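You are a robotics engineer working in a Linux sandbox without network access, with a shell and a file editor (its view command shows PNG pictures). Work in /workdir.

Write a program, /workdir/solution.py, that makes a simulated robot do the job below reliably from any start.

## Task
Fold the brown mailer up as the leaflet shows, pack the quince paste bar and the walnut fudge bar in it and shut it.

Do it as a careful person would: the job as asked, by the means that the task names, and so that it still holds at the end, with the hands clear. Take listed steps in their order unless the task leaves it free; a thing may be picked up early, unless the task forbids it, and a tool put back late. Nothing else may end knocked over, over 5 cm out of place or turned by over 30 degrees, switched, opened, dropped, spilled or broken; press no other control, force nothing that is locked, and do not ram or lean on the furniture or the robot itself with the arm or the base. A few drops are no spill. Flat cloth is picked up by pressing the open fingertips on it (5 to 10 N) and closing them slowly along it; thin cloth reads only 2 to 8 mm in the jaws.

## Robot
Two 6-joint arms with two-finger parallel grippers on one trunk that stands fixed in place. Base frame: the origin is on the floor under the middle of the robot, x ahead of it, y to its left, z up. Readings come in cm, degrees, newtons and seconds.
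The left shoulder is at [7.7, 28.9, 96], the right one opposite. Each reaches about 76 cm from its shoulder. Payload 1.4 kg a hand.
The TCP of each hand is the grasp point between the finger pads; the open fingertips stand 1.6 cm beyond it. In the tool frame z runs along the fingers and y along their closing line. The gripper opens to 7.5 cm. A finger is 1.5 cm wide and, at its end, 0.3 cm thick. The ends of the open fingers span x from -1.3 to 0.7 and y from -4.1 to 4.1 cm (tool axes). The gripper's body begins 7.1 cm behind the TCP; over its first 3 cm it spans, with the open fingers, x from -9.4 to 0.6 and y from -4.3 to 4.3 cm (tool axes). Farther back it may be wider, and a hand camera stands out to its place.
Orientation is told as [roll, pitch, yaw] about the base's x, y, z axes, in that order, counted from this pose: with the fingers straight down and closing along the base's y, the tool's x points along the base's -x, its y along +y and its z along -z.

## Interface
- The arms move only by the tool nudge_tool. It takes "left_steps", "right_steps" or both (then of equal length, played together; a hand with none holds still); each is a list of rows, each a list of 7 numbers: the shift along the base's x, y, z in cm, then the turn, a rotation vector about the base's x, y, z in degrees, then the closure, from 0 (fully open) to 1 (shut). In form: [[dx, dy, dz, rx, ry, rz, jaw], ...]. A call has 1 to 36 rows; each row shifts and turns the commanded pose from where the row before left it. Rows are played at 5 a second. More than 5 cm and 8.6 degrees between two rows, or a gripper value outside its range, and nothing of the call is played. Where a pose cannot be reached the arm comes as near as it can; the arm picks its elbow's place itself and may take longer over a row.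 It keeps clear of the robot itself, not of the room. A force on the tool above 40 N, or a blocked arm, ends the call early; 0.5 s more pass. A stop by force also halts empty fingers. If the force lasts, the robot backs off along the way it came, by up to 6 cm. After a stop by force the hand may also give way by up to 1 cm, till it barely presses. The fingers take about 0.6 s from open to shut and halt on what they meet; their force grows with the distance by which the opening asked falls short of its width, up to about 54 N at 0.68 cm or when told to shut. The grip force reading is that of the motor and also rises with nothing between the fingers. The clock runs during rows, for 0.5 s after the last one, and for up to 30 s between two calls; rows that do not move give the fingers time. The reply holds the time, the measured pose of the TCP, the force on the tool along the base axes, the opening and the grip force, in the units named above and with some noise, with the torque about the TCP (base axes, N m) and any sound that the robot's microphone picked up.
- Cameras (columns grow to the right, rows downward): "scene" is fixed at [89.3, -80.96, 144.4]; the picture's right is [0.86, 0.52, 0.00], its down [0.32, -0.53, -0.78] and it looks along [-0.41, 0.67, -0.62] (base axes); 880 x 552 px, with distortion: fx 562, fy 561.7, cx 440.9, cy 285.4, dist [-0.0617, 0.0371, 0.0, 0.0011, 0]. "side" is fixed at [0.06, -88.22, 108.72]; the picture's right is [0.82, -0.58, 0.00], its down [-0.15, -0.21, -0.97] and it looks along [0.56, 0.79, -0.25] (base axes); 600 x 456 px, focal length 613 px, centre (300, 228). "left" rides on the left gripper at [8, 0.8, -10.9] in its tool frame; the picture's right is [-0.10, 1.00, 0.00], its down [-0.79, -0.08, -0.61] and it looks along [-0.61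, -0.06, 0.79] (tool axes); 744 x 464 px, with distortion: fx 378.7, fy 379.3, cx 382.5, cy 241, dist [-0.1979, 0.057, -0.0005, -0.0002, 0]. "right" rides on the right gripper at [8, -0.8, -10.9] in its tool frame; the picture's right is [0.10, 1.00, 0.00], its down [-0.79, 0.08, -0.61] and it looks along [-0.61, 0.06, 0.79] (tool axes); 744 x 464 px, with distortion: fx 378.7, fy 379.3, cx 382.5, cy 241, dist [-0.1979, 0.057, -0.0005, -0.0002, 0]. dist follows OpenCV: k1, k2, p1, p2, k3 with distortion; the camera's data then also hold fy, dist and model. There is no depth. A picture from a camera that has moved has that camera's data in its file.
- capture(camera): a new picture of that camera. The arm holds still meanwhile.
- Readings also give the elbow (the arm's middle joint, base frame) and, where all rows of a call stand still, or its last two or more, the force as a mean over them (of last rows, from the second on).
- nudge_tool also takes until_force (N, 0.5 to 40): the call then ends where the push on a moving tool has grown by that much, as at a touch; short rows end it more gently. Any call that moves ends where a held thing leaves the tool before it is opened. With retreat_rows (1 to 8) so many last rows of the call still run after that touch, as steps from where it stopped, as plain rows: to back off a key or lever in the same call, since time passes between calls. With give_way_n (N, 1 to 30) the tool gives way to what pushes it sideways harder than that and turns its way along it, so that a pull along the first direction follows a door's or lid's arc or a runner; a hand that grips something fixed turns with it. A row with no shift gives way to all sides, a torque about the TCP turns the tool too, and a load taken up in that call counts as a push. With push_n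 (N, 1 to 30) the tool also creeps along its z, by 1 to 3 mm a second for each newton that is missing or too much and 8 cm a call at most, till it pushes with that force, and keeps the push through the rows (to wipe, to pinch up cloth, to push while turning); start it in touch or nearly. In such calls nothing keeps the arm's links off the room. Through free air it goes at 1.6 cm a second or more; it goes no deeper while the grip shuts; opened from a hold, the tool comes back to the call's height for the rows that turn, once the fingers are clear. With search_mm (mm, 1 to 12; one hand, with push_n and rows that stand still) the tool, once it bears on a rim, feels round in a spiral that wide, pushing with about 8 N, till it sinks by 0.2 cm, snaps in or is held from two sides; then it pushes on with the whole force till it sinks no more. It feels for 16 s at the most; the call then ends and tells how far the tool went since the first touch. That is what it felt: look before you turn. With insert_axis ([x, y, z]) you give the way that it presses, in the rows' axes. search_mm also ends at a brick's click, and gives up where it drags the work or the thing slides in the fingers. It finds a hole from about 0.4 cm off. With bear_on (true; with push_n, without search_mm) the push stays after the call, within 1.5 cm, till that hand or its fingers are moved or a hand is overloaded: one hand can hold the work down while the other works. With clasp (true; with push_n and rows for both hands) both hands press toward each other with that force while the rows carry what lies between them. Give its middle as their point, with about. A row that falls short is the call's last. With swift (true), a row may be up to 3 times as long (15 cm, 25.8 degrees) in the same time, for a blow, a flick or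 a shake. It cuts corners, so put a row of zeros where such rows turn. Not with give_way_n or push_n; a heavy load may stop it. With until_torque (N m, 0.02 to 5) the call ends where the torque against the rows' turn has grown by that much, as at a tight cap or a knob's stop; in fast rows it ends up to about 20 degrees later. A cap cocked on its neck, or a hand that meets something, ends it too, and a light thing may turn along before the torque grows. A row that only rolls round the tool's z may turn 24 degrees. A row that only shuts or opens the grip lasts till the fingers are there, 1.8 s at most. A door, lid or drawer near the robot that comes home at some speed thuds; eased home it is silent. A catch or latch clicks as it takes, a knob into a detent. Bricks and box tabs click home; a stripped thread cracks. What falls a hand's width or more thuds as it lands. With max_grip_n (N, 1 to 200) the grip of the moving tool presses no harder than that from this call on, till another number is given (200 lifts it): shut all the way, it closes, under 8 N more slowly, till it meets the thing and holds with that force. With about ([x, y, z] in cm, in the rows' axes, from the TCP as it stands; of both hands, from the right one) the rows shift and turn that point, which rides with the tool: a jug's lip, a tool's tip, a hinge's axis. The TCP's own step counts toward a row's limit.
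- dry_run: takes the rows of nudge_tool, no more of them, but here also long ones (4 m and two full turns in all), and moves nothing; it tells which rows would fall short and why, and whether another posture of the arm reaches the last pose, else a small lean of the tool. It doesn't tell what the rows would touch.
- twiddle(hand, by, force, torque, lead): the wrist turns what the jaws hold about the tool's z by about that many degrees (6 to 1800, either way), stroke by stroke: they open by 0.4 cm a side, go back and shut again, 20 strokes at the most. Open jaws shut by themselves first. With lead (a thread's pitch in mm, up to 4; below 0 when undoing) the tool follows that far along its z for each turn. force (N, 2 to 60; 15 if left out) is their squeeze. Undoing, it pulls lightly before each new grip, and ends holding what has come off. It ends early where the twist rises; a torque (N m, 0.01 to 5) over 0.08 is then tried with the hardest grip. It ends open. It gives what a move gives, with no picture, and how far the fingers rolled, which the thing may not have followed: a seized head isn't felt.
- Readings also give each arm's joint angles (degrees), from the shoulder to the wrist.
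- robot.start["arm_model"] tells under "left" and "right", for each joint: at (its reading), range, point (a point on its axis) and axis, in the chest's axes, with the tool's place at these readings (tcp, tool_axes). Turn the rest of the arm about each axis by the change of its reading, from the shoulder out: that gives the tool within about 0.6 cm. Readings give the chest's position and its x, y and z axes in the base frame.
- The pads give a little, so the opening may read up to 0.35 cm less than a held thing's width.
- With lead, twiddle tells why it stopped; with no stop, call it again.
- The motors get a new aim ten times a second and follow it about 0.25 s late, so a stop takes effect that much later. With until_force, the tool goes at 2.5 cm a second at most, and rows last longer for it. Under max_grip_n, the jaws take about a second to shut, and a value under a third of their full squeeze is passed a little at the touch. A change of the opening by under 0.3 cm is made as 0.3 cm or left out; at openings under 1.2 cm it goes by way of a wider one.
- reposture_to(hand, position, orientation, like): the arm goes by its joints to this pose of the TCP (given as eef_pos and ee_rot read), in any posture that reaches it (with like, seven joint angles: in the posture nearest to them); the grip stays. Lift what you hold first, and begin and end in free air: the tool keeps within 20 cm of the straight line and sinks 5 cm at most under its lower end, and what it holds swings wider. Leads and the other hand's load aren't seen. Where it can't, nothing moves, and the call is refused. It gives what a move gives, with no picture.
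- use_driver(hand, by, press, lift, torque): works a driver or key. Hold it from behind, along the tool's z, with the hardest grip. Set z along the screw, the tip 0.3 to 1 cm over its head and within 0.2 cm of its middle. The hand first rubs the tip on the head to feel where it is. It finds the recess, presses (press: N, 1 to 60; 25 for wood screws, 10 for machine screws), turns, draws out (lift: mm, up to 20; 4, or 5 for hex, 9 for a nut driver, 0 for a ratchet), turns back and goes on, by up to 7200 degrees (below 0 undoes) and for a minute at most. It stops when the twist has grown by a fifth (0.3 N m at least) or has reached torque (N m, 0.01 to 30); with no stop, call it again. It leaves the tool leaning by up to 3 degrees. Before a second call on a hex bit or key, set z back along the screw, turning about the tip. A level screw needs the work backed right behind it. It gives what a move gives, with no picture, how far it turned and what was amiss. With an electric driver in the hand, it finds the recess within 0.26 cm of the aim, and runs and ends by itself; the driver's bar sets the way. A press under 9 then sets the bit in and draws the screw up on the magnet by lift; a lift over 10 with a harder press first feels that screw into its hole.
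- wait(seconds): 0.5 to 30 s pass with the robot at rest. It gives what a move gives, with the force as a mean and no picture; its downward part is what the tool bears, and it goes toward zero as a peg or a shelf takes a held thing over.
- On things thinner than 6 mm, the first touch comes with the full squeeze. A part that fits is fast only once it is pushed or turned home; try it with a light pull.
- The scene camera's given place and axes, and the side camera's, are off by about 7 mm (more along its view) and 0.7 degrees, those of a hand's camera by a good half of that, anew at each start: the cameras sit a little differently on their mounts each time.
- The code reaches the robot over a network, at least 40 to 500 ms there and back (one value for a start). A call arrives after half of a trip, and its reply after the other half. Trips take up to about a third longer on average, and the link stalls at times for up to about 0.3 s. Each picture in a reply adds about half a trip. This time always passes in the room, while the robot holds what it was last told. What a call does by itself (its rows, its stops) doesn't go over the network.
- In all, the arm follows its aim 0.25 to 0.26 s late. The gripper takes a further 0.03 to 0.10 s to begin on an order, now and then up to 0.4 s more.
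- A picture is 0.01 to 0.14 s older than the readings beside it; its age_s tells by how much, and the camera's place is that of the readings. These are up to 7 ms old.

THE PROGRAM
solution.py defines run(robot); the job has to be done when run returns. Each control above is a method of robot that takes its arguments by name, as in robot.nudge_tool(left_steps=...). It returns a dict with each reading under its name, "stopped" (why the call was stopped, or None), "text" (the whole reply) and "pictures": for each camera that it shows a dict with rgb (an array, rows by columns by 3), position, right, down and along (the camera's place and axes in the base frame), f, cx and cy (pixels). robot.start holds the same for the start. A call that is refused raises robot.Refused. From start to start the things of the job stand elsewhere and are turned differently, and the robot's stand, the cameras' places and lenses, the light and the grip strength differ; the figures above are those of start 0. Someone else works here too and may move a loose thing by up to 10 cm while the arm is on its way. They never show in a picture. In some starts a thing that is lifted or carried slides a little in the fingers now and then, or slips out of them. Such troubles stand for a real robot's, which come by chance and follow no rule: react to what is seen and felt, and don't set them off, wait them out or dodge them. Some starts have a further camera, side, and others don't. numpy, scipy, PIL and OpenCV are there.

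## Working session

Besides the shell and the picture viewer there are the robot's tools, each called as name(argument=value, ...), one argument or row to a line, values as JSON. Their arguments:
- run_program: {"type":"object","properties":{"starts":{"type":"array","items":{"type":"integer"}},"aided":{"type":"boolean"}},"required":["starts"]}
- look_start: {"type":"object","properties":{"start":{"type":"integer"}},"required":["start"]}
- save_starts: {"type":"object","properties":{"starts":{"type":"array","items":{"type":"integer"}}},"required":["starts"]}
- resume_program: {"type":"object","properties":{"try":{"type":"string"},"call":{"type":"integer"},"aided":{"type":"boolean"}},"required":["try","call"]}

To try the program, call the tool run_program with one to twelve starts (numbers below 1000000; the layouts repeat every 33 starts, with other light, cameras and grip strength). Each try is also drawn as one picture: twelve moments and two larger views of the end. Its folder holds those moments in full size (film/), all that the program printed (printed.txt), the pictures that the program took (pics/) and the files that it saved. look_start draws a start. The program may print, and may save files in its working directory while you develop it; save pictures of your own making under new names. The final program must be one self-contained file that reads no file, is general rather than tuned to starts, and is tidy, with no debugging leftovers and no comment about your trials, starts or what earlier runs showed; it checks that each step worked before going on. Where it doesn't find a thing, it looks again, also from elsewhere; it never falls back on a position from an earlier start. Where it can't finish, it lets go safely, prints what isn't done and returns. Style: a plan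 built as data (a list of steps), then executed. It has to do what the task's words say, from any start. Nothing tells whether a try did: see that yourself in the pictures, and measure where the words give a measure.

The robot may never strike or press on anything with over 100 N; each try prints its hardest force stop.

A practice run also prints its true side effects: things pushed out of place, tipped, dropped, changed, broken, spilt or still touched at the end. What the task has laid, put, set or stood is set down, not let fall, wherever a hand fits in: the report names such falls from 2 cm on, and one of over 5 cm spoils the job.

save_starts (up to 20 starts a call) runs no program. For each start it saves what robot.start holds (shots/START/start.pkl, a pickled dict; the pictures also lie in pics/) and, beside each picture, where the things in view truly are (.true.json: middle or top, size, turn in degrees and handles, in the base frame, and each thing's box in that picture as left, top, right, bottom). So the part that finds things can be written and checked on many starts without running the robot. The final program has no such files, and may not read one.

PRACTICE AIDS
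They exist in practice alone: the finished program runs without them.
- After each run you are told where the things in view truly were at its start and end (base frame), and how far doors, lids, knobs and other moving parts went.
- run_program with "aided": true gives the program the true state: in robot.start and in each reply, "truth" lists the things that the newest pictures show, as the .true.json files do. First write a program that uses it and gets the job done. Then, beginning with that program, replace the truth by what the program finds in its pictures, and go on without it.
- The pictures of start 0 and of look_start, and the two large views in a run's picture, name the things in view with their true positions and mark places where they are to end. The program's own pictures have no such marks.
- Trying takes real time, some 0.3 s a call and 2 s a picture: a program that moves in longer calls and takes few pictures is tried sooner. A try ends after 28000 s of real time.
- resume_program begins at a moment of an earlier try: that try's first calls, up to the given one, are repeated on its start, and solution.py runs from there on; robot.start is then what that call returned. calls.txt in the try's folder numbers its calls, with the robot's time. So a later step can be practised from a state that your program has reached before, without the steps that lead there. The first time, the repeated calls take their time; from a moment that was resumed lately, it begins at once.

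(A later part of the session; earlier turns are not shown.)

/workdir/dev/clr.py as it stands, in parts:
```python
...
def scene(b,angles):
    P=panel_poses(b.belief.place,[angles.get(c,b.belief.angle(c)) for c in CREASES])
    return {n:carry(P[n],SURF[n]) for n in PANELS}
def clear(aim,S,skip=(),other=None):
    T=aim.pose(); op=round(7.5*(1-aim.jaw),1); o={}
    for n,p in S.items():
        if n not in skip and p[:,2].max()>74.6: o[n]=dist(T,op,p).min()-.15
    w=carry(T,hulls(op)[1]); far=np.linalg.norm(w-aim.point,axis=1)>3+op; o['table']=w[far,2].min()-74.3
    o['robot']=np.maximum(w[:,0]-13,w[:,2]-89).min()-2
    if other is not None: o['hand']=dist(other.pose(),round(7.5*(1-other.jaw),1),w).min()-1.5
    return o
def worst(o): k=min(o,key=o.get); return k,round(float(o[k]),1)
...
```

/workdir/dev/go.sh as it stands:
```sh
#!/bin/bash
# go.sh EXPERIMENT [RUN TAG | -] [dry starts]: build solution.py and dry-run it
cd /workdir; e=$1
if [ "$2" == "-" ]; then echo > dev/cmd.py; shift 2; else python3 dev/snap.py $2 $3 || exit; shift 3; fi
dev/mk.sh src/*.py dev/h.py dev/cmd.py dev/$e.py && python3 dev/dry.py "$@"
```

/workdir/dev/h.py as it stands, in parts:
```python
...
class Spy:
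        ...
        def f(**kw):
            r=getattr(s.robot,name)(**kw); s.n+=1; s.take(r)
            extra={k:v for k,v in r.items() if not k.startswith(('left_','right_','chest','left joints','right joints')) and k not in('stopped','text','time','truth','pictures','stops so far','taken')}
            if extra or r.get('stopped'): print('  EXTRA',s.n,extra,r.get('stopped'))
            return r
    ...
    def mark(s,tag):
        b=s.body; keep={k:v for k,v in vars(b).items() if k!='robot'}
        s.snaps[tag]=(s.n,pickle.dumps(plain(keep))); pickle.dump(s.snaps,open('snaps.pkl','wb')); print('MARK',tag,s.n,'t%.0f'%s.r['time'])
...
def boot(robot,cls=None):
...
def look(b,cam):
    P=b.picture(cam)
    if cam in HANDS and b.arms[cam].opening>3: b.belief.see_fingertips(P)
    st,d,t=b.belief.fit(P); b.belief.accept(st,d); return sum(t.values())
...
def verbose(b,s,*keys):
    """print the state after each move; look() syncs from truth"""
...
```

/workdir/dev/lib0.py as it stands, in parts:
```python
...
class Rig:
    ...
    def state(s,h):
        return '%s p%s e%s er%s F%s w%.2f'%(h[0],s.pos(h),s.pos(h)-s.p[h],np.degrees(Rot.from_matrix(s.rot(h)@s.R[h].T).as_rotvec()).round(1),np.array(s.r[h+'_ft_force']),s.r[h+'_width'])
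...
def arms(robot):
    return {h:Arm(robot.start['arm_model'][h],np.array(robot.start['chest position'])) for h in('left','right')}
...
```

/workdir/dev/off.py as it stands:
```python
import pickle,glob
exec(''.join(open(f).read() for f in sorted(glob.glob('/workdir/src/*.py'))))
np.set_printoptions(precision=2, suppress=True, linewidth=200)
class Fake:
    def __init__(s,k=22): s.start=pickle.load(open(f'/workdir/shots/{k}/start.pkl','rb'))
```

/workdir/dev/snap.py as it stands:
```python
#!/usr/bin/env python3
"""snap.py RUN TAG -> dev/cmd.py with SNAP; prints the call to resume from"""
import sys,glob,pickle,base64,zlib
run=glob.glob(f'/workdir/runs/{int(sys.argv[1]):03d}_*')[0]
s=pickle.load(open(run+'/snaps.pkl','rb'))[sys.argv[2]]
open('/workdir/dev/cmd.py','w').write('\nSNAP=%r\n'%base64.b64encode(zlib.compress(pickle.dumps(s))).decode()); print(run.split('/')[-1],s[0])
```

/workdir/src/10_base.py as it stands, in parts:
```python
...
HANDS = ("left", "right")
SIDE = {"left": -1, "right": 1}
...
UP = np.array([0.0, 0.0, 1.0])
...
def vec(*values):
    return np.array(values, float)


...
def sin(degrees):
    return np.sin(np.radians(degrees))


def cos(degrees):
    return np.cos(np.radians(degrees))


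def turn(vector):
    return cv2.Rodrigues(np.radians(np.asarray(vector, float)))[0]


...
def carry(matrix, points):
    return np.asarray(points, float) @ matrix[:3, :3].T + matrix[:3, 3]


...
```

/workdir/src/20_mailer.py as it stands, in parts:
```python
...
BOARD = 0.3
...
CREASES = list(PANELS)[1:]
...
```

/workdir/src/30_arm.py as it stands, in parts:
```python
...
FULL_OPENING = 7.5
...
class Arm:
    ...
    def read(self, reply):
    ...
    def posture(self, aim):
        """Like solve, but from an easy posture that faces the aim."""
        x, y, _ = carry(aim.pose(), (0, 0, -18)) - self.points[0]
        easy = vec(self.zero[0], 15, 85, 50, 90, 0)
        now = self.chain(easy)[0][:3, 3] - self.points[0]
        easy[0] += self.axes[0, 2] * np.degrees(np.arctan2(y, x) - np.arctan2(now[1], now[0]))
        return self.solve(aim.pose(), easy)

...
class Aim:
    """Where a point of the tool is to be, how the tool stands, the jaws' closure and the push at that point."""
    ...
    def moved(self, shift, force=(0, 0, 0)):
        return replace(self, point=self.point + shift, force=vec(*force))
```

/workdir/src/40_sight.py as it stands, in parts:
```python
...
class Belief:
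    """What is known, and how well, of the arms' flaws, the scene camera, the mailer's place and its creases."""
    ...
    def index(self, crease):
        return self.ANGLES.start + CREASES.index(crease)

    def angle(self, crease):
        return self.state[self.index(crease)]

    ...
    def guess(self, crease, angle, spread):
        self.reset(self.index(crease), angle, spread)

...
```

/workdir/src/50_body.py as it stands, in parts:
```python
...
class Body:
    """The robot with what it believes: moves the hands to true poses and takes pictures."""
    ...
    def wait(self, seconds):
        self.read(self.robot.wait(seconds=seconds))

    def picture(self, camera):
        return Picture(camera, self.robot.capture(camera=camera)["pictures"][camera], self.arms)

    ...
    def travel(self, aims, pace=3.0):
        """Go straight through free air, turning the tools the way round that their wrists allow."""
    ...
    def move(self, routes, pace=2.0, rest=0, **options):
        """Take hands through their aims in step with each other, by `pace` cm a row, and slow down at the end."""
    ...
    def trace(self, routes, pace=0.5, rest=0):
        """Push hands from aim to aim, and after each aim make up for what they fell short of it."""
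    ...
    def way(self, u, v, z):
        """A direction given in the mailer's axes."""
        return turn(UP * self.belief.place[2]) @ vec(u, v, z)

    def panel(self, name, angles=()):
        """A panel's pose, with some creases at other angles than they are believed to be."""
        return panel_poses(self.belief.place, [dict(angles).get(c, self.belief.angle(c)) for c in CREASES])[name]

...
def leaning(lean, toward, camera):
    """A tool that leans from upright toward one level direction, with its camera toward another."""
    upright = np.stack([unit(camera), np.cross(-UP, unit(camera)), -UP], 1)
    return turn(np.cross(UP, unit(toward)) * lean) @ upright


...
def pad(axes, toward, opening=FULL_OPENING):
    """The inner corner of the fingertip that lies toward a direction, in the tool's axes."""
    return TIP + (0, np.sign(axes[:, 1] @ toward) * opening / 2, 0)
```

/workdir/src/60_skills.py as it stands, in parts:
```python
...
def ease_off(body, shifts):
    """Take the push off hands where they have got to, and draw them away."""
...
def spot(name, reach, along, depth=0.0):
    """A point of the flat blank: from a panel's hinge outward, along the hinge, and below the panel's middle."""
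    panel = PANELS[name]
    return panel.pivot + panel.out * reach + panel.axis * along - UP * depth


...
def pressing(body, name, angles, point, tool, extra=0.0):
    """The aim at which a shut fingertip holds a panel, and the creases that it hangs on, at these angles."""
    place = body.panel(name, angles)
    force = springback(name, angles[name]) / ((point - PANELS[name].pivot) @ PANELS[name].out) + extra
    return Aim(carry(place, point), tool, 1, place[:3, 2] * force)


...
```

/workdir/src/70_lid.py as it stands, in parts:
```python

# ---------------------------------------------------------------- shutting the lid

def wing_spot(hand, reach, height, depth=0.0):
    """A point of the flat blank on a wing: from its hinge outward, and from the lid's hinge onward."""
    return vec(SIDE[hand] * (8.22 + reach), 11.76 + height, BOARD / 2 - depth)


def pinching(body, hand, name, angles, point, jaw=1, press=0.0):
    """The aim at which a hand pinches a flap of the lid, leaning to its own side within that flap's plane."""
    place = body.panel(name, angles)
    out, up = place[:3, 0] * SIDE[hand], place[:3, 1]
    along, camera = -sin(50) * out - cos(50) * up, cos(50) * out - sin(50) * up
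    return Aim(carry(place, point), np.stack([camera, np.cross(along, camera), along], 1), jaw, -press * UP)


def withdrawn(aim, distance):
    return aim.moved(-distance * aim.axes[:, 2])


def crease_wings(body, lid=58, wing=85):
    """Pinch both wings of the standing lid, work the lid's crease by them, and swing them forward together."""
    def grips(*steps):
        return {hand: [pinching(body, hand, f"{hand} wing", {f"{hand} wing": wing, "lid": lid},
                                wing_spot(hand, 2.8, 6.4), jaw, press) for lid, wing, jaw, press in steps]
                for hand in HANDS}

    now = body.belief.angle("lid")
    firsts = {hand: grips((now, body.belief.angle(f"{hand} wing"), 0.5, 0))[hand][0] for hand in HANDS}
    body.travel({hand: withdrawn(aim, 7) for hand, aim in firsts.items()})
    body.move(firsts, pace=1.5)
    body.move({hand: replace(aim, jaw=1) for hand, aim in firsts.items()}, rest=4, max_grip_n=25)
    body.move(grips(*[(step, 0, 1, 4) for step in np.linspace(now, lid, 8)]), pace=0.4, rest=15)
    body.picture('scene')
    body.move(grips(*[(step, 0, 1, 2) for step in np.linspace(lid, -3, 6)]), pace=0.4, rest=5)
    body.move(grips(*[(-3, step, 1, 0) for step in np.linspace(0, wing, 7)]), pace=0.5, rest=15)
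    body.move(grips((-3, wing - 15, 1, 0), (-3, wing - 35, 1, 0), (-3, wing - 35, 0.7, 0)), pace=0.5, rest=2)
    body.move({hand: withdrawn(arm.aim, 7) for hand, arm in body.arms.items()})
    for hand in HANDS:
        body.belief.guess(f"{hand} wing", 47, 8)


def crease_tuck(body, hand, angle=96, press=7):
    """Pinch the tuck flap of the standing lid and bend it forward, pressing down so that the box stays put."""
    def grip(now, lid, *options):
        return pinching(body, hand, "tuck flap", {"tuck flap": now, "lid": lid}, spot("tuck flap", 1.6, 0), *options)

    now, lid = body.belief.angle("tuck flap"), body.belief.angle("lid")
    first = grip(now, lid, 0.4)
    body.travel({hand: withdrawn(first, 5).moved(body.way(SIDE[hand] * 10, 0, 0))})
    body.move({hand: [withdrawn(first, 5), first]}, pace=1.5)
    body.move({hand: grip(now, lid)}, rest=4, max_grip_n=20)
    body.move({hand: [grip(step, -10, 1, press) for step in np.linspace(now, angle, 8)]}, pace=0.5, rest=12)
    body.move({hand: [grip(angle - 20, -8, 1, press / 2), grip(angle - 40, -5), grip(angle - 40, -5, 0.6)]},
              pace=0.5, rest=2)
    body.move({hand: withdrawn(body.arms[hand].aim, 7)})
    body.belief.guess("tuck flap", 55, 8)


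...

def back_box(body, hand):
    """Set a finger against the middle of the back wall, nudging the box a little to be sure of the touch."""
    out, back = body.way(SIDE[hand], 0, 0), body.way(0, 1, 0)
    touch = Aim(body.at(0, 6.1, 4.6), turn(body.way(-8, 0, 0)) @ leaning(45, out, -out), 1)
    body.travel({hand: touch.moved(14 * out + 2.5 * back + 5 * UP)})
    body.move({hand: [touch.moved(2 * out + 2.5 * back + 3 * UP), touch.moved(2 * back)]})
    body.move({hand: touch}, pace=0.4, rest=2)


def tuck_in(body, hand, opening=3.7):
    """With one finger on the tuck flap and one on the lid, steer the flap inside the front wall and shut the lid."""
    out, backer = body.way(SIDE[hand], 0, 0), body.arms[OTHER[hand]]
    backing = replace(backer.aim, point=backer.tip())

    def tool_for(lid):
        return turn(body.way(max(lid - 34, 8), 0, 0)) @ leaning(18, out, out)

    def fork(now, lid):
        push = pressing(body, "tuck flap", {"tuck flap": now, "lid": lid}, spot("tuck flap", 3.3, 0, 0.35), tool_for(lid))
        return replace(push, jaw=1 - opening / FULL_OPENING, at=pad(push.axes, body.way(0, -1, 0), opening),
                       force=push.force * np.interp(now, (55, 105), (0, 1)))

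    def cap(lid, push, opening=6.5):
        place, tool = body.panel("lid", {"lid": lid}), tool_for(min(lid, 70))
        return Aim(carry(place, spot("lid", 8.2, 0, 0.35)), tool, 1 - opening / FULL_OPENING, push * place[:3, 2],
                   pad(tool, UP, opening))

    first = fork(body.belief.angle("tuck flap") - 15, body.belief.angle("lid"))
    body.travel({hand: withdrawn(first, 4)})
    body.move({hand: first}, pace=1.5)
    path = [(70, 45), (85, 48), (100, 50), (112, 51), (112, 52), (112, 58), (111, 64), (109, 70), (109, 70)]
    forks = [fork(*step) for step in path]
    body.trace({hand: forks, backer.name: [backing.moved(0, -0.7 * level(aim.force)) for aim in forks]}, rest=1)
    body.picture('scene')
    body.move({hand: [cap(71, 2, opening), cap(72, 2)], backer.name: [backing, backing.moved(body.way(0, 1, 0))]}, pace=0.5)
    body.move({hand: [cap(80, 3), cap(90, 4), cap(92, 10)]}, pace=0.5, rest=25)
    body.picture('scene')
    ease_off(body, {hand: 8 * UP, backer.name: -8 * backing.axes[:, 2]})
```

```bash
cd /workdir
python3 - <<'E'
p='/workdir/src/70_lid.py'; t=open(p).read()
t='''

# ---------------------------------------------------------------- shutting the lid

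def pinching(body, hand, name, angles, point, lean, camera):
    """The aim at which a hand pinches a flap of the lid, leaning to its own side within that flap's plane."""
    place = body.panel(name, angles)
    out, up = place[:3, 0] * SIDE[hand], place[:3, 1]
    along, across = -sin(lean) * out - cos(lean) * up, camera * (cos(lean) * out - sin(lean) * up)
    return Aim(carry(place, point), np.stack([across, np.cross(along, across), along], 1), 1)


def withdrawn(aim, distance):
    return aim.moved(-distance * aim.axes[:, 2])


def crease_tuck(body, hand, angle=96, press=7):
    """Pinch the tuck flap of the standing lid and bend it forward, pressing down so that the box stays put."""
    def grip(now, lid, press=0.0, jaw=1):
        aim = pinching(body, hand, "tuck flap", {"tuck flap": now, "lid": lid}, spot("tuck flap", 1.6, 0), 50, 1)
        return replace(aim, jaw=jaw, force=-press * UP)

    now, lid = body.belief.angle("tuck flap"), body.belief.angle("lid")
    first = grip(now, lid, jaw=0.4)
    body.travel({hand: withdrawn(first, 5).moved(body.way(SIDE[hand] * 10, 0, 0))})
    body.move({hand: [withdrawn(first, 5), first]}, pace=1.5)
    body.move({hand: grip(now, lid)}, rest=4, max_grip_n=20)
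    body.move({hand: [grip(step, -10, press) for step in np.linspace(now, angle, 8)]}, pace=0.5, rest=12)
    body.move({hand: [grip(angle - 20, -8, press / 2), grip(angle - 40, -8), grip(25, -8)]}, pace=0.5, rest=8)
    body.move({hand: grip(25, -8, jaw=0.6)}, rest=2)
    body.move({hand: withdrawn(body.arms[hand].aim, 7)})
    body.belief.guess("tuck flap", 28, 8)


def enter_wings(body, lid=37):
    """Pinch both wings of the standing lid, work its crease by them, swing them in and lower them into the box."""
    def grip(hand, lid, wing, press=0.0, jaw=1):
        name = f"{hand} wing"
        aim = pinching(body, hand, name, {name: wing, "lid": lid}, vec(SIDE[hand] * 10.6, 17.9, BOARD / 2), 28, -1)
        return replace(aim, jaw=jaw, force=-press * UP)

    def grips(*steps):
        return {hand: [grip(hand, *step) for step in steps] for hand in HANDS}

    now = body.belief.angle("lid")
    firsts = {hand: grip(hand, now, body.belief.angle(f"{hand} wing"), jaw=0.5) for hand in HANDS}
    body.travel({hand: aim.moved(body.way(SIDE[hand] * 8, 0, 1)) for hand, aim in firsts.items()})
    body.move(firsts, pace=1.5)
    body.move({hand: replace(aim, jaw=1) for hand, aim in firsts.items()}, rest=4, max_grip_n=25)
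    body.move(grips(*[(step, 0, 4) for step in np.linspace(now, 58, 8)]), pace=0.4, rest=15)
    body.move(grips(*[(step, 0, 2) for step in np.linspace(58, -3, 6)]), pace=0.4, rest=5)
    body.move(grips(*[(-3, step) for step in np.linspace(0, 95, 8)]), pace=0.5, rest=5)
    body.move(grips(*[(step, 95, 1) for step in np.linspace(0, lid, 6)]), pace=0.3, rest=8)
    body.picture('scene')
    body.move(grips((lid, 90), (lid, 90, 0, 0.8)), pace=0.5, rest=2)
    body.move({hand: withdrawn(arm.aim, 7) for hand, arm in body.arms.items()}, pace=1.5)
    body.move({hand: arm.aim.moved(body.way(SIDE[hand] * 12, 0, 0)) for hand, arm in body.arms.items()})
    body.belief.guess("lid", lid, 8)
    for hand in HANDS:
        body.belief.guess(f"{hand} wing", 86, 15)


'''+t[t.index('def back_box'):]
t=t.replace("path = [(70, 45), (85, 48)","path = [(40, 39), (55, 41), (70, 44), (85, 47)")
open(p,'w').write(t)
E
cat > dev/e12.py <<'E'

def run(robot):
    s,b=boot(robot); verbose(b,s); b.look()
    crease_tuck(b,'right'); b.look(); s.mark('tuck')
    enter_wings(b); b.look(); s.mark('wings')
    if b.belief.angle('lid')<28: return
    back_box(b,'left'); b.look(); s.mark('backed'); tuck_in(b,'right'); b.look(); b.wait(10); b.look(); s.mark('shut')
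E
dev/go.sh e12 48 bars; cat > /tmp/q.py <<'E'
exec(open('/workdir/dev/off.py').read())
b=Body(Fake()); 
for x in (38,41,43):
 for lean in (20,28,36):
  b.belief.state[Belief.PLACE]=(x,0,-90); b.belief.guess('back wall',89,1); o=[]
  for lid,w in ((-10,0),(30,0),(58,0),(-3,45),(-3,95),(20,95),(37,95)):
    a=pinching(b,'left','left wing',{'lid':lid,'left wing':w},vec(-10.6,17.9,.15),lean,-1); arm=b.arms['left']; j,m=arm.posture(a); o.append('%d/%d:%s%.0f(j%d)'%(lid,w,'X' if m>.1 else '',abs(j-arm.limits).min(),abs(j-arm.limits).min(0).argmin()+1))
  print(x,lean,*o)
E
python3 /tmp/q.py
```

```text
048_start22 286
22 288 l(-10.6 0.6 9.6)e(-0.0 -0.0 0.0)F(0 0 -0) r(10.6 0.6 9.6)e(0.0 -0.0 0.0)F(-0 2 -0) 
288 l(-10.6 6.2 12.4)e(-0.0 -0.0 -0.0)F(0 0 -0) r(10.6 6.2 12.4)e(0.0 -0.0 -0.0)F(-0 2 -0) 
    enter_wings(b); b.look(); s.mark('wings')
    ~~~~~~~~~~~^^^
  File "solution.py", line 1128, in enter_wings
    body.move(grips(*[(-3, step) for step in np.linspace(0, 95, 8)]), pace=0.5, rest=5)
    ~~~~~~~~~^^^^^^^^^^^^^^^^^^^^^^^^^^^^^^^^^^^^^^^^^^^^^^^^^^^^^^^^^^^^^^^^^^^^^^^^^^
  File "solution.py", line 1269, in mv
    move(routes,*a,**k); o=[]; W=want.pop(0) if want else None
    ~~~~^^^^^^^^^^^^^^^
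  File "solution.py", line 599, in move
    commands.append([(arm.command_for(aim), aim.jaw) for arm, aim in zip(arms, aims)])
                      ~~~~~~~~~~~~~~~^^^^^
  File "solution.py", line 260, in command_for
    raise Trouble(f"the {self.name} hand cannot reach {np.round(aim.point, 1)}")
sol.Trouble: the left hand cannot reach [46.1 10.4 86.4]

38 20 -10/0:15(j6) 30/0:12(j6) 58/0:11(j3) -3/45:X1(j6) -3/95:X1(j6) 20/95:X1(j6) 37/95:X1(j6)
38 28 -10/0:17(j6) 30/0:15(j6) 58/0:12(j3) -3/45:X1(j6) -3/95:X1(j6) 20/95:X1(j6) 37/95:X1(j6)
38 36 -10/0:19(j6) 30/0:18(j6) 58/0:14(j3) -3/45:X1(j6) -3/95:X1(j6) 20/95:X1(j6) 37/95:X1(j6)
41 20 -10/0:15(j4) 30/0:13(j6) 58/0:16(j6) -3/45:X1(j6) -3/95:X1(j6) 20/95:X1(j6) 37/95:X1(j6)
41 28 -10/0:18(j6) 30/0:16(j6) 58/0:18(j3) -3/45:X1(j6) -3/95:X1(j6) 20/95:X1(j6) 37/95:X1(j6)
41 36 -10/0:20(j6) 30/0:19(j6) 58/0:21(j3) -3/45:X1(j6) -3/95:X1(j6) 20/95:X1(j6) 37/95:X1(j6)
43 20 -10/0:10(j4) 30/0:14(j6) 58/0:17(j6) -3/45:X1(j6) -3/95:X1(j6) 20/95:X1(j6) 37/95:X1(j6)
43 28 -10/0:15(j4) 30/0:17(j6) 58/0:20(j6) -3/45:X1(j6) -3/95:X1(j6) 20/95:X1(j6) 37/95:X1(j6)
43 36 -10/0:20(j4) 30/0:19(j6) 58/0:22(j6) -3/45:X1(j6) -3/95:X1(j6) 20/95:X1(j6) 37/95:X1(j6)
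```

```bash
cd /workdir && cat > /tmp/q.py <<'E'
exec(open('/workdir/dev/clr.py').read())
b=Body(Fake()); 
for x in (39,41,43):
 for lean,w,s in ((35,3.6,6),(40,3.3,6),(45,3,6),(50,2.8,6.4)):
  b.belief.state[Belief.PLACE]=(x,0,-90); o=[]
  for c in CREASES:
    if 'wing' not in c and c not in('lid','tuck flap'): b.belief.guess(c,90,1)
  for lid,ww in ((58,0),(-3,50),(-3,92),(25,92),(30,92),(35,92)):
    ang={'lid':lid,'left wing':ww,'right wing':ww,'tuck flap':10}
    a=pinching(b,'left','left wing',ang,vec(-8.22-w,11.76+s,.15),lean,1); a.jaw=.96; arm=b.arms['left']; j,m=arm.posture(a)
    o.append('%d/%d:%s%.0f(j%d)%s'%(lid,ww,'X' if m>.1 else '',abs(j-arm.limits).min(),abs(j-arm.limits).min(0).argmin()+1,worst(clear(a,scene(b,ang),['left wing']))))
  print(x,lean,*o)
E
python3 /tmp/q.py | tr -d "'"
```

```text
39 35 58/0:11(j3)(tuck flap, 0.7) -3/50:60(j3)(tuck flap, -0.1) -3/92:61(j4)(tuck flap, -1.1) 25/92:33(j3)(tuck flap, -1.1) 30/92:29(j3)(tuck flap, -1.1) 35/92:26(j3)(tuck flap, -1.1)
39 40 58/0:11(j3)(tuck flap, 1.3) -3/50:54(j3)(tuck flap, 0.5) -3/92:62(j3)(tuck flap, -0.6) 25/92:30(j3)(tuck flap, -0.6) 30/92:26(j3)(tuck flap, -0.6) 35/92:24(j3)(robot, -1.0)
39 45 58/0:11(j3)(robot, 1.6) -3/50:49(j3)(tuck flap, 1.1) -3/92:57(j3)(tuck flap, -0.0) 25/92:27(j3)(tuck flap, -0.0) 30/92:24(j3)(robot, -0.4) 35/92:10(j4)(robot, -2.7)
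39 50 58/0:11(j3)(robot, 1.7) -3/50:44(j3)(tuck flap, 1.7) -3/92:53(j3)(tuck flap, 0.7) 25/92:25(j3)(robot, 0.6) 30/92:13(j4)(robot, -1.8) 35/92:X1(j4)(robot, -4.7)
41 35 58/0:15(j3)(tuck flap, 0.7) -3/50:65(j3)(tuck flap, -0.1) -3/92:61(j4)(tuck flap, -1.1) 25/92:36(j3)(tuck flap, -1.1) 30/92:32(j3)(tuck flap, -1.1) 35/92:28(j3)(tuck flap, -1.1)
41 40 58/0:15(j3)(tuck flap, 1.3) -3/50:59(j3)(tuck flap, 0.5) -3/92:66(j3)(tuck flap, -0.6) 25/92:33(j3)(tuck flap, -0.6) 30/92:29(j3)(tuck flap, -0.6) 35/92:25(j4)(tuck flap, -0.6)
41 45 58/0:15(j3)(lid, 1.8) -3/50:54(j3)(tuck flap, 1.1) -3/92:61(j3)(tuck flap, -0.0) 25/92:30(j3)(tuck flap, -0.0) 30/92:27(j4)(tuck flap, -0.0) 35/92:11(j4)(robot, -2.5)
41 50 58/0:15(j3)(lid, 2.0) -3/50:49(j3)(tuck flap, 1.7) -3/92:56(j3)(tuck flap, 0.7) 25/92:28(j3)(tuck flap, 0.7) 30/92:14(j4)(robot, -1.7) 35/92:X1(j4)(robot, -2.9)
43 35 58/0:19(j3)(tuck flap, 0.7) -3/50:66(j4)(tuck flap, -0.1) -3/92:60(j4)(tuck flap, -1.1) 25/92:39(j3)(tuck flap, -1.1) 30/92:35(j3)(tuck flap, -1.1) 35/92:31(j3)(tuck flap, -1.1)
43 40 58/0:19(j3)(tuck flap, 1.3) -3/50:64(j3)(tuck flap, 0.5) -3/92:67(j5)(tuck flap, -0.6) 25/92:36(j3)(tuck flap, -0.6) 30/92:32(j3)(tuck flap, -0.6) 35/92:25(j4)(tuck flap, -0.6)
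43 45 58/0:19(j3)(lid, 1.8) -3/50:59(j3)(tuck flap, 1.1) -3/92:64(j5)(tuck flap, -0.0) 25/92:33(j3)(tuck flap, -0.0) 30/92:27(j4)(tuck flap, -0.0) 35/92:12(j4)(robot, -0.5)
43 50 58/0:20(j3)(lid, 2.0) -3/50:53(j3)(tuck flap, 1.7) -3/92:60(j3)(tuck flap, 0.7) 25/92:30(j4)(tuck flap, 0.7) 30/92:14(j4)(robot, -0.3) 35/92:X1(j4)(robot, -0.9)
```

```bash
cd /workdir && python3 - <<'E'
p='/workdir/src/70_lid.py'; t=open(p).read()
t=t.replace("point, lean, camera):","point, lean):").replace("camera * (cos(lean) * out - sin(lean) * up)","cos(lean) * out - sin(lean) * up").replace(", 50, 1)",", 50)")
t=t.replace("vec(SIDE[hand] * 10.6, 17.9, BOARD / 2), 28, -1)","vec(SIDE[hand] * 11.6, 17.7, BOARD / 2), 43)").replace("lid=37","lid=30")
t=t.replace("grip(25, -8)]","grip(8, -8)]").replace("grip(25, -8, jaw","grip(8, -8, jaw").replace('"tuck flap", 28, 8','"tuck flap", 10, 8')
t=t.replace("np.linspace(0, 95, 8)","np.linspace(0, 93, 8)").replace("(step, 95, 1)","(step, 93, 1)")
t=t.replace("aim.moved(body.way(SIDE[hand] * 8, 0, 1))","withdrawn(aim, 7)")
t=t.replace("withdrawn(arm.aim, 7) for hand, arm in body.arms.items()}, pace=1.5","withdrawn(arm.aim, 3.5).moved(1.5 * UP) for hand, arm in body.arms.items()}, pace=1")
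t=t.replace("arm.aim.moved(body.way(SIDE[hand] * 12, 0, 0))","arm.aim.moved(body.way(SIDE[hand] * 10, 0, 2))")
t=t.replace("path = [(40, 39), (55, 41)","path = [(20, 33), (32, 36), (44, 39), (55, 41)")
open(p,'w').write(t)
E
dev/go.sh e12 48 bars
```

```text
048_start22 286
22 dry ok 83 s []
```

resume_program(
  try="048_start22",
  call=286,
  aided=true,
)

```text
start 22: the program ran to its end; ended at 671 s after 22 calls; force stops 0; side effects: none; picture: runs/052_start22/film.png
truly, at the start (base frame, cm): brown mailer middle [42.1, -17.7, 74.1], turned 6.0 degrees; quince paste bar middle [35.1, 20.1, 74.9], turned -131.0 degrees; brown mailer inside top [42.0, -17.3, 74.3], turned 6.0 degrees; walnut fudge bar middle [43.0, -50.0, 74.8], turned -104.0 degrees; brown mailer left lid wing middle [30.0, -1.5, 74.1], turned to 0.0 degrees (shut 90.0, open 0.0); brown mailer tuck flap middle [39.6, 7.6, 74.1], turned to -0.0 degrees (shut 90.0, open 0.0); brown mailer left back ear middle [29.8, -10.3, 74.1], turned to 0.0 degrees (shut 90.0, open 0.0); brown mailer lid middle [40.4, -0.5, 74.1], turned to -0.0 degrees (shut 90.0, open 0.0); brown mailer back wall middle [41.2, -9.0, 74.1], turned to -0.0 degrees (shut 90.0, open 0.0); brown mailer left outer wall middle [29.7, -18.9, 74.1], turned to -0.0 degrees (shut 90.0, open 0.0); brown mailer left wall top middle [26.4, -19.2, 74.1], turned to -0.0 degrees (shut 90.0, open 0.0); brown mailer left inner wall middle [23.1, -19.6, 74.1], turned to -0.0 degrees (shut 90.0, open 0.0); brown mailer right lid wing middle [50.8, 0.5, 74.1], turned to 0.0 degrees (shut 90.0, open 0.0); brown mailer right back ear middle [52.7, -8.1, 74.1], turned to 0.0 degrees (shut 90.0, open 0.0); brown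 mailer left front ear middle [31.5, -27.3, 74.1], turned to -0.0 degrees (shut 90.0, open 0.0); brown mailer front wall middle [42.9, -26.3, 74.1], turned to 0.0 degrees (shut 90.0, open 0.0)
truly, at the end (base frame, cm): brown mailer middle [38.9, -0.4, 74.1], turned -81.0 degrees; quince paste bar middle [39.3, -0.2, 75.2], turned 99.0 degrees; walnut fudge bar middle [39.6, 0.6, 77.0], turned 97.0 degrees; brown mailer left lid wing middle [40.5, 9.9, 85.4], turned to 41.0 degrees (shut 90.0, open 0.0); brown mailer right lid wing middle [43.1, -9.4, 85.4], turned to 53.2 degrees (shut 90.0, open 0.0); brown mailer right wall top middle [40.3, -9.3, 80.2], turned to 93.7 degrees (shut 90.0, open 0.0); brown mailer left wall top middle [37.6, 8.6, 80.2], turned to 94.8 degrees (shut 90.0, open 0.0); brown mailer right front ear middle [37.1, -9.8, 77.1], turned to 89.5 degrees (shut 90.0, open 0.0); brown mailer right outer wall middle [40.3, -9.6, 77.2], turned to 89.6 degrees (shut 90.0, open 0.0); brown mailer left outer wall middle [37.5, 8.9, 77.2], turned to 89.6 degrees (shut 90.0, open 0.0); brown mailer right inner wall middle [40.2, -8.9, 77.2], turned to 85.6 degrees (shut 90.0, open 0.0); brown mailer left inner wall middle [37.6, 8.2, 77.2], turned to 84.5 degrees (shut 90.0, open 0.0); brown mailer left front ear middle [34.4, 8.1, 77.1], turned to 89.5 degrees (shut 90.0, open 0.0); brown mailer tuck flap middle [40.6, -0.1, 93.1], turned to 28.5 degrees (shut 90.0, open 0.0); brown mailer lid middle [43.4, 0.3, 85.6], turned to 10.5 degrees (shut 90.0, open 0.0); brown mailer front wall middle [33.3, -1.2, 77.2], turned to 89.5 degrees (shut 90.0, open 0.0)
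truly, parts that move: brown mailer left lid wing turns from 90 (shut) to 0 (open) degrees: 0 at the start, -1.2 to 90.3 on the way, 41 at the end; brown mailer tuck flap turns from 90 (shut) to 0 (open) degrees: -0 at the start, -0 to 96.6 on the way, 28.5 at the end; brown mailer left back ear turns from 90 (shut) to 0 (open) degrees: 0 at the start, 0 to 0 on the way, 0 at the end; brown mailer lid turns from 90 (shut) to 0 (open) degrees: -0 at the start, -10.9 to 57 on the way, 10.5 at the end; brown mailer back wall turns from 90 (shut) to 0 (open) degrees: -0 at the start, -0 to 90.6 on the way, 89 at the end; brown mailer left outer wall turns from 90 (shut) to 0 (open) degrees: -0 at the start, -0 to 89.6 on the way, 89.6 at the end; brown mailer left wall top turns from 90 (shut) to 0 (open) degrees: -0 at the start, -0 to 95 on the way, 94.8 at the end; brown mailer left inner wall turns from 90 (shut) to 0 (open) degrees: -0 at the start, -0 to 98.7 on the way, 84.5 at the end
look M(41.1,-0.2,74.1 y-90 t0) fwall=89 Lfear=90 Lin=99 Lout=90 Ltop=81 lid=-10 Rfear=90 Rin=98 Rout=90 Rtop=81 tuck=10
288  bwall=89 fwall=89 Lfear=90 Lin=99 Lout=90 Ltop=81 lid=-10 Rfear=90 Rin=98 Rout=90 Rtop=81 tuck=10 M(41.1,-0.2,74.1 y-90 t0)
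291 r(0.3 6.8 18.0)e(0.3 0.5 0.8)F(2 -0 9) tuck=97
292  tuck=11
293  tuck=26
294  tuck=28
look M(41.0,-0.1,74.1 y-90 t0) bwall=89 fwall=89? Lfear=90 Lin=99 Lout=90 Ltop=81 lid=-10 Rfear=90 Rin=98 Rout=90 Rtop=81 tuck=28
MARK tuck 295 t629
300 l(-11.7 0.6 9.5)e(-0.1 -0.1 0.1)F(-1 -0 5) r(11.8 0.9 9.7)e(0.2 0.2 0.2)F(2 -1 8) bwall=91 Lin=84 Ltop=95 lid=57 Rin=85 Rtop=95
301 l(-11.8 5.9 11.8)e(-0.2 -0.2 -0.4)F(0 -2 0) r(11.8 6.2 11.7)e(0.2 0.1 -0.5)F(-1 -2 0) bwall=89 lid=-3 M(40.8,-0.1,74.2 y-90 t0)
302  Lwing=90 lid=-5 Rwing=93 tuck=18
303 l(-8.6 -0.2 9.8)e(-0.5 -0.0 0.1)F(-1 0 2) r(8.2 0.0 9.7)e(0.2 0.2 -0.1)F(1 0 3) lid=28
305  Lwing=80 lid=26 Rwing=81 tuck=28
306  Lwing=74 lid=11 Rwing=53 M(38.9,-0.4,74.2 y-81 t0)
307  Lwing=41
look M(38.9,-0.4,74.1 y-81 t0) bwall=89? fwall=90 Lfear=90 Lin=84 Lwing=41 Lout=90 Ltop=95 lid=10 Rfear=90 Rin=86 Rwing=53 Rout=90 Rtop=94 tuck=28
MARK wings 308 t670
```

```bash
cd /workdir && cp src/70_lid.py dev/lid_v3.txt
python3 - <<'E'
p='/workdir/src/70_lid.py'; t=open(p).read()
t=t.replace("""    body.move({hand: [grip(angle - 20, -8, press / 2), grip(angle - 40, -8), grip(8, -8)]}, pace=0.5, rest=8)
    body.move({hand: grip(8, -8, jaw=0.6)}, rest=2)
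""","""    body.move({hand: [grip(angle - 20, -8, press / 2), grip(angle - 40, -8), grip(angle - 40, -8, jaw=0.6)]},
              pace=0.5, rest=2)
""").replace('"tuck flap", 10, 8','"tuck flap", 55, 8')
a,z=t.index('def enter_wings'),t.index('def back_box')
t=t[:a]+'''def wing_spot(hand, reach, height, depth=0.0):
    """A point of the flat blank on a wing: from its hinge outward, and from the lid's hinge onward."""
    return vec(SIDE[hand] * (8.22 + reach), 11.76 + height, BOARD / 2 - depth)


def crease_wings(body, angle=85):
    """Pinch both wings of the standing lid and swing them forward together, so that their twists cancel."""
    def grip(hand, now, lid, jaw=1):
        name = f"{hand} wing"
        return replace(pinching(body, hand, name, {name: now, "lid": lid}, wing_spot(hand, 2.8, 6.4), 50), jaw=jaw)

    lid = body.belief.angle("lid")
    firsts = {hand: grip(hand, body.belief.angle(f"{hand} wing"), lid, 0.5) for hand in HANDS}
    body.travel({hand: withdrawn(aim, 7) for hand, aim in firsts.items()})
    body.move(firsts, pace=1.5)
    body.move({hand: replace(aim, jaw=1) for hand, aim in firsts.items()}, rest=4, max_grip_n=20)
    steps = list(zip(np.linspace(0, angle, 7)[1:], np.linspace(lid, 0, 7)[1:]))
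    body.move({hand: [grip(hand, *step) for step in steps] for hand in HANDS}, pace=0.5, rest=15)
    body.move({hand: [grip(hand, angle - 15, 0), grip(hand, angle - 33, 0), grip(hand, angle - 33, 0, 0.7)]
               for hand in HANDS}, pace=0.5, rest=2)
    body.move({hand: withdrawn(arm.aim, 7) for hand, arm in body.arms.items()})
    for hand in HANDS:
        body.belief.guess(f"{hand} wing", 47, 8)


def enter_wings(body):
    """Each hand holds a wing in with one finger and pushes the lid down with the other, till the wings are inside.

    The fingers slide toward the lid's hinge all the while: their drag keeps the box from sliding.
    """
    def fork(hand, now, lid, height, press):
        name, out = f"{hand} wing", body.way(SIDE[hand], 0, 0)
        tool = leaning(50, out, -out)
        tool = turn(tool[:, 2] * -32 * SIDE[hand]) @ tool
        angles = {name: now, "lid": lid}
        push = pressing(body, name, angles, wing_spot(hand, 3.3, height, 0.5), tool)
        force = push.force * np.interp(now, (50, 100), (0, 1)) + body.panel("lid", angles)[:3, :3] @ (0, -press, press / 2)
        return replace(push, jaw=1 - 4 / FULL_OPENING, at=pad(tool, body.way(0, -1, 0), 4), force=force)

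    start = body.belief.angle("lid")
    firsts = {hand: fork(hand, body.belief.angle(f"{hand} wing") - 20, start, 8.7, 0) for hand in HANDS}
    body.travel({hand: aim.moved(body.way(SIDE[hand] * 6, 0, 0)) for hand, aim in firsts.items()})
    body.move(firsts)
    path = [(55, start, 8.7, 0), (70, start + 2, 8.7, 0), (85, start + 5, 8.6, 0.5), (100, 0, 8.4, 1.5), (103, 8, 8.1, 2),
            (103, 16, 7.8, 2), (103, 24, 7.5, 2), (103, 32, 7.2, 2), (100, 41, 6.9, 2), (97, 50, 6.7, 2), (95, 55, 6.9, 2)]
    body.trace({hand: [fork(hand, *step) for step in path] for hand in HANDS}, pace=0.4, rest=4)
    body.picture('scene')
    ease_off(body, {hand: body.way(SIDE[hand] * 7, 0, 4) for hand in HANDS})
    body.belief.guess("lid", 42, 10)
    for hand in HANDS:
        body.belief.guess(f"{hand} wing", 86, 15)


'''+t[z:]
t=t.replace("path = [(20, 33), (32, 36), (44, 39), (55, 41), (70, 44)","path = [(70, 45)")
open(p,'w').write(t)
E
cat > dev/e12.py <<'E'

def run(robot):
    s,b=boot(robot); verbose(b,s); b.look()
    if 'DRY' in globals(): b.belief.guess('tuck flap',55,1)
    enter_wings(b); b.look(); s.mark('wings')
    if b.belief.angle('lid')<28: return
    back_box(b,'left'); b.look(); s.mark('backed'); tuck_in(b,'right'); b.look(); b.wait(10); b.look(); s.mark('shut')
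E
dev/go.sh e12 50 tuck
```

```text
050_start22 305
22 dry ok 56 s []
```

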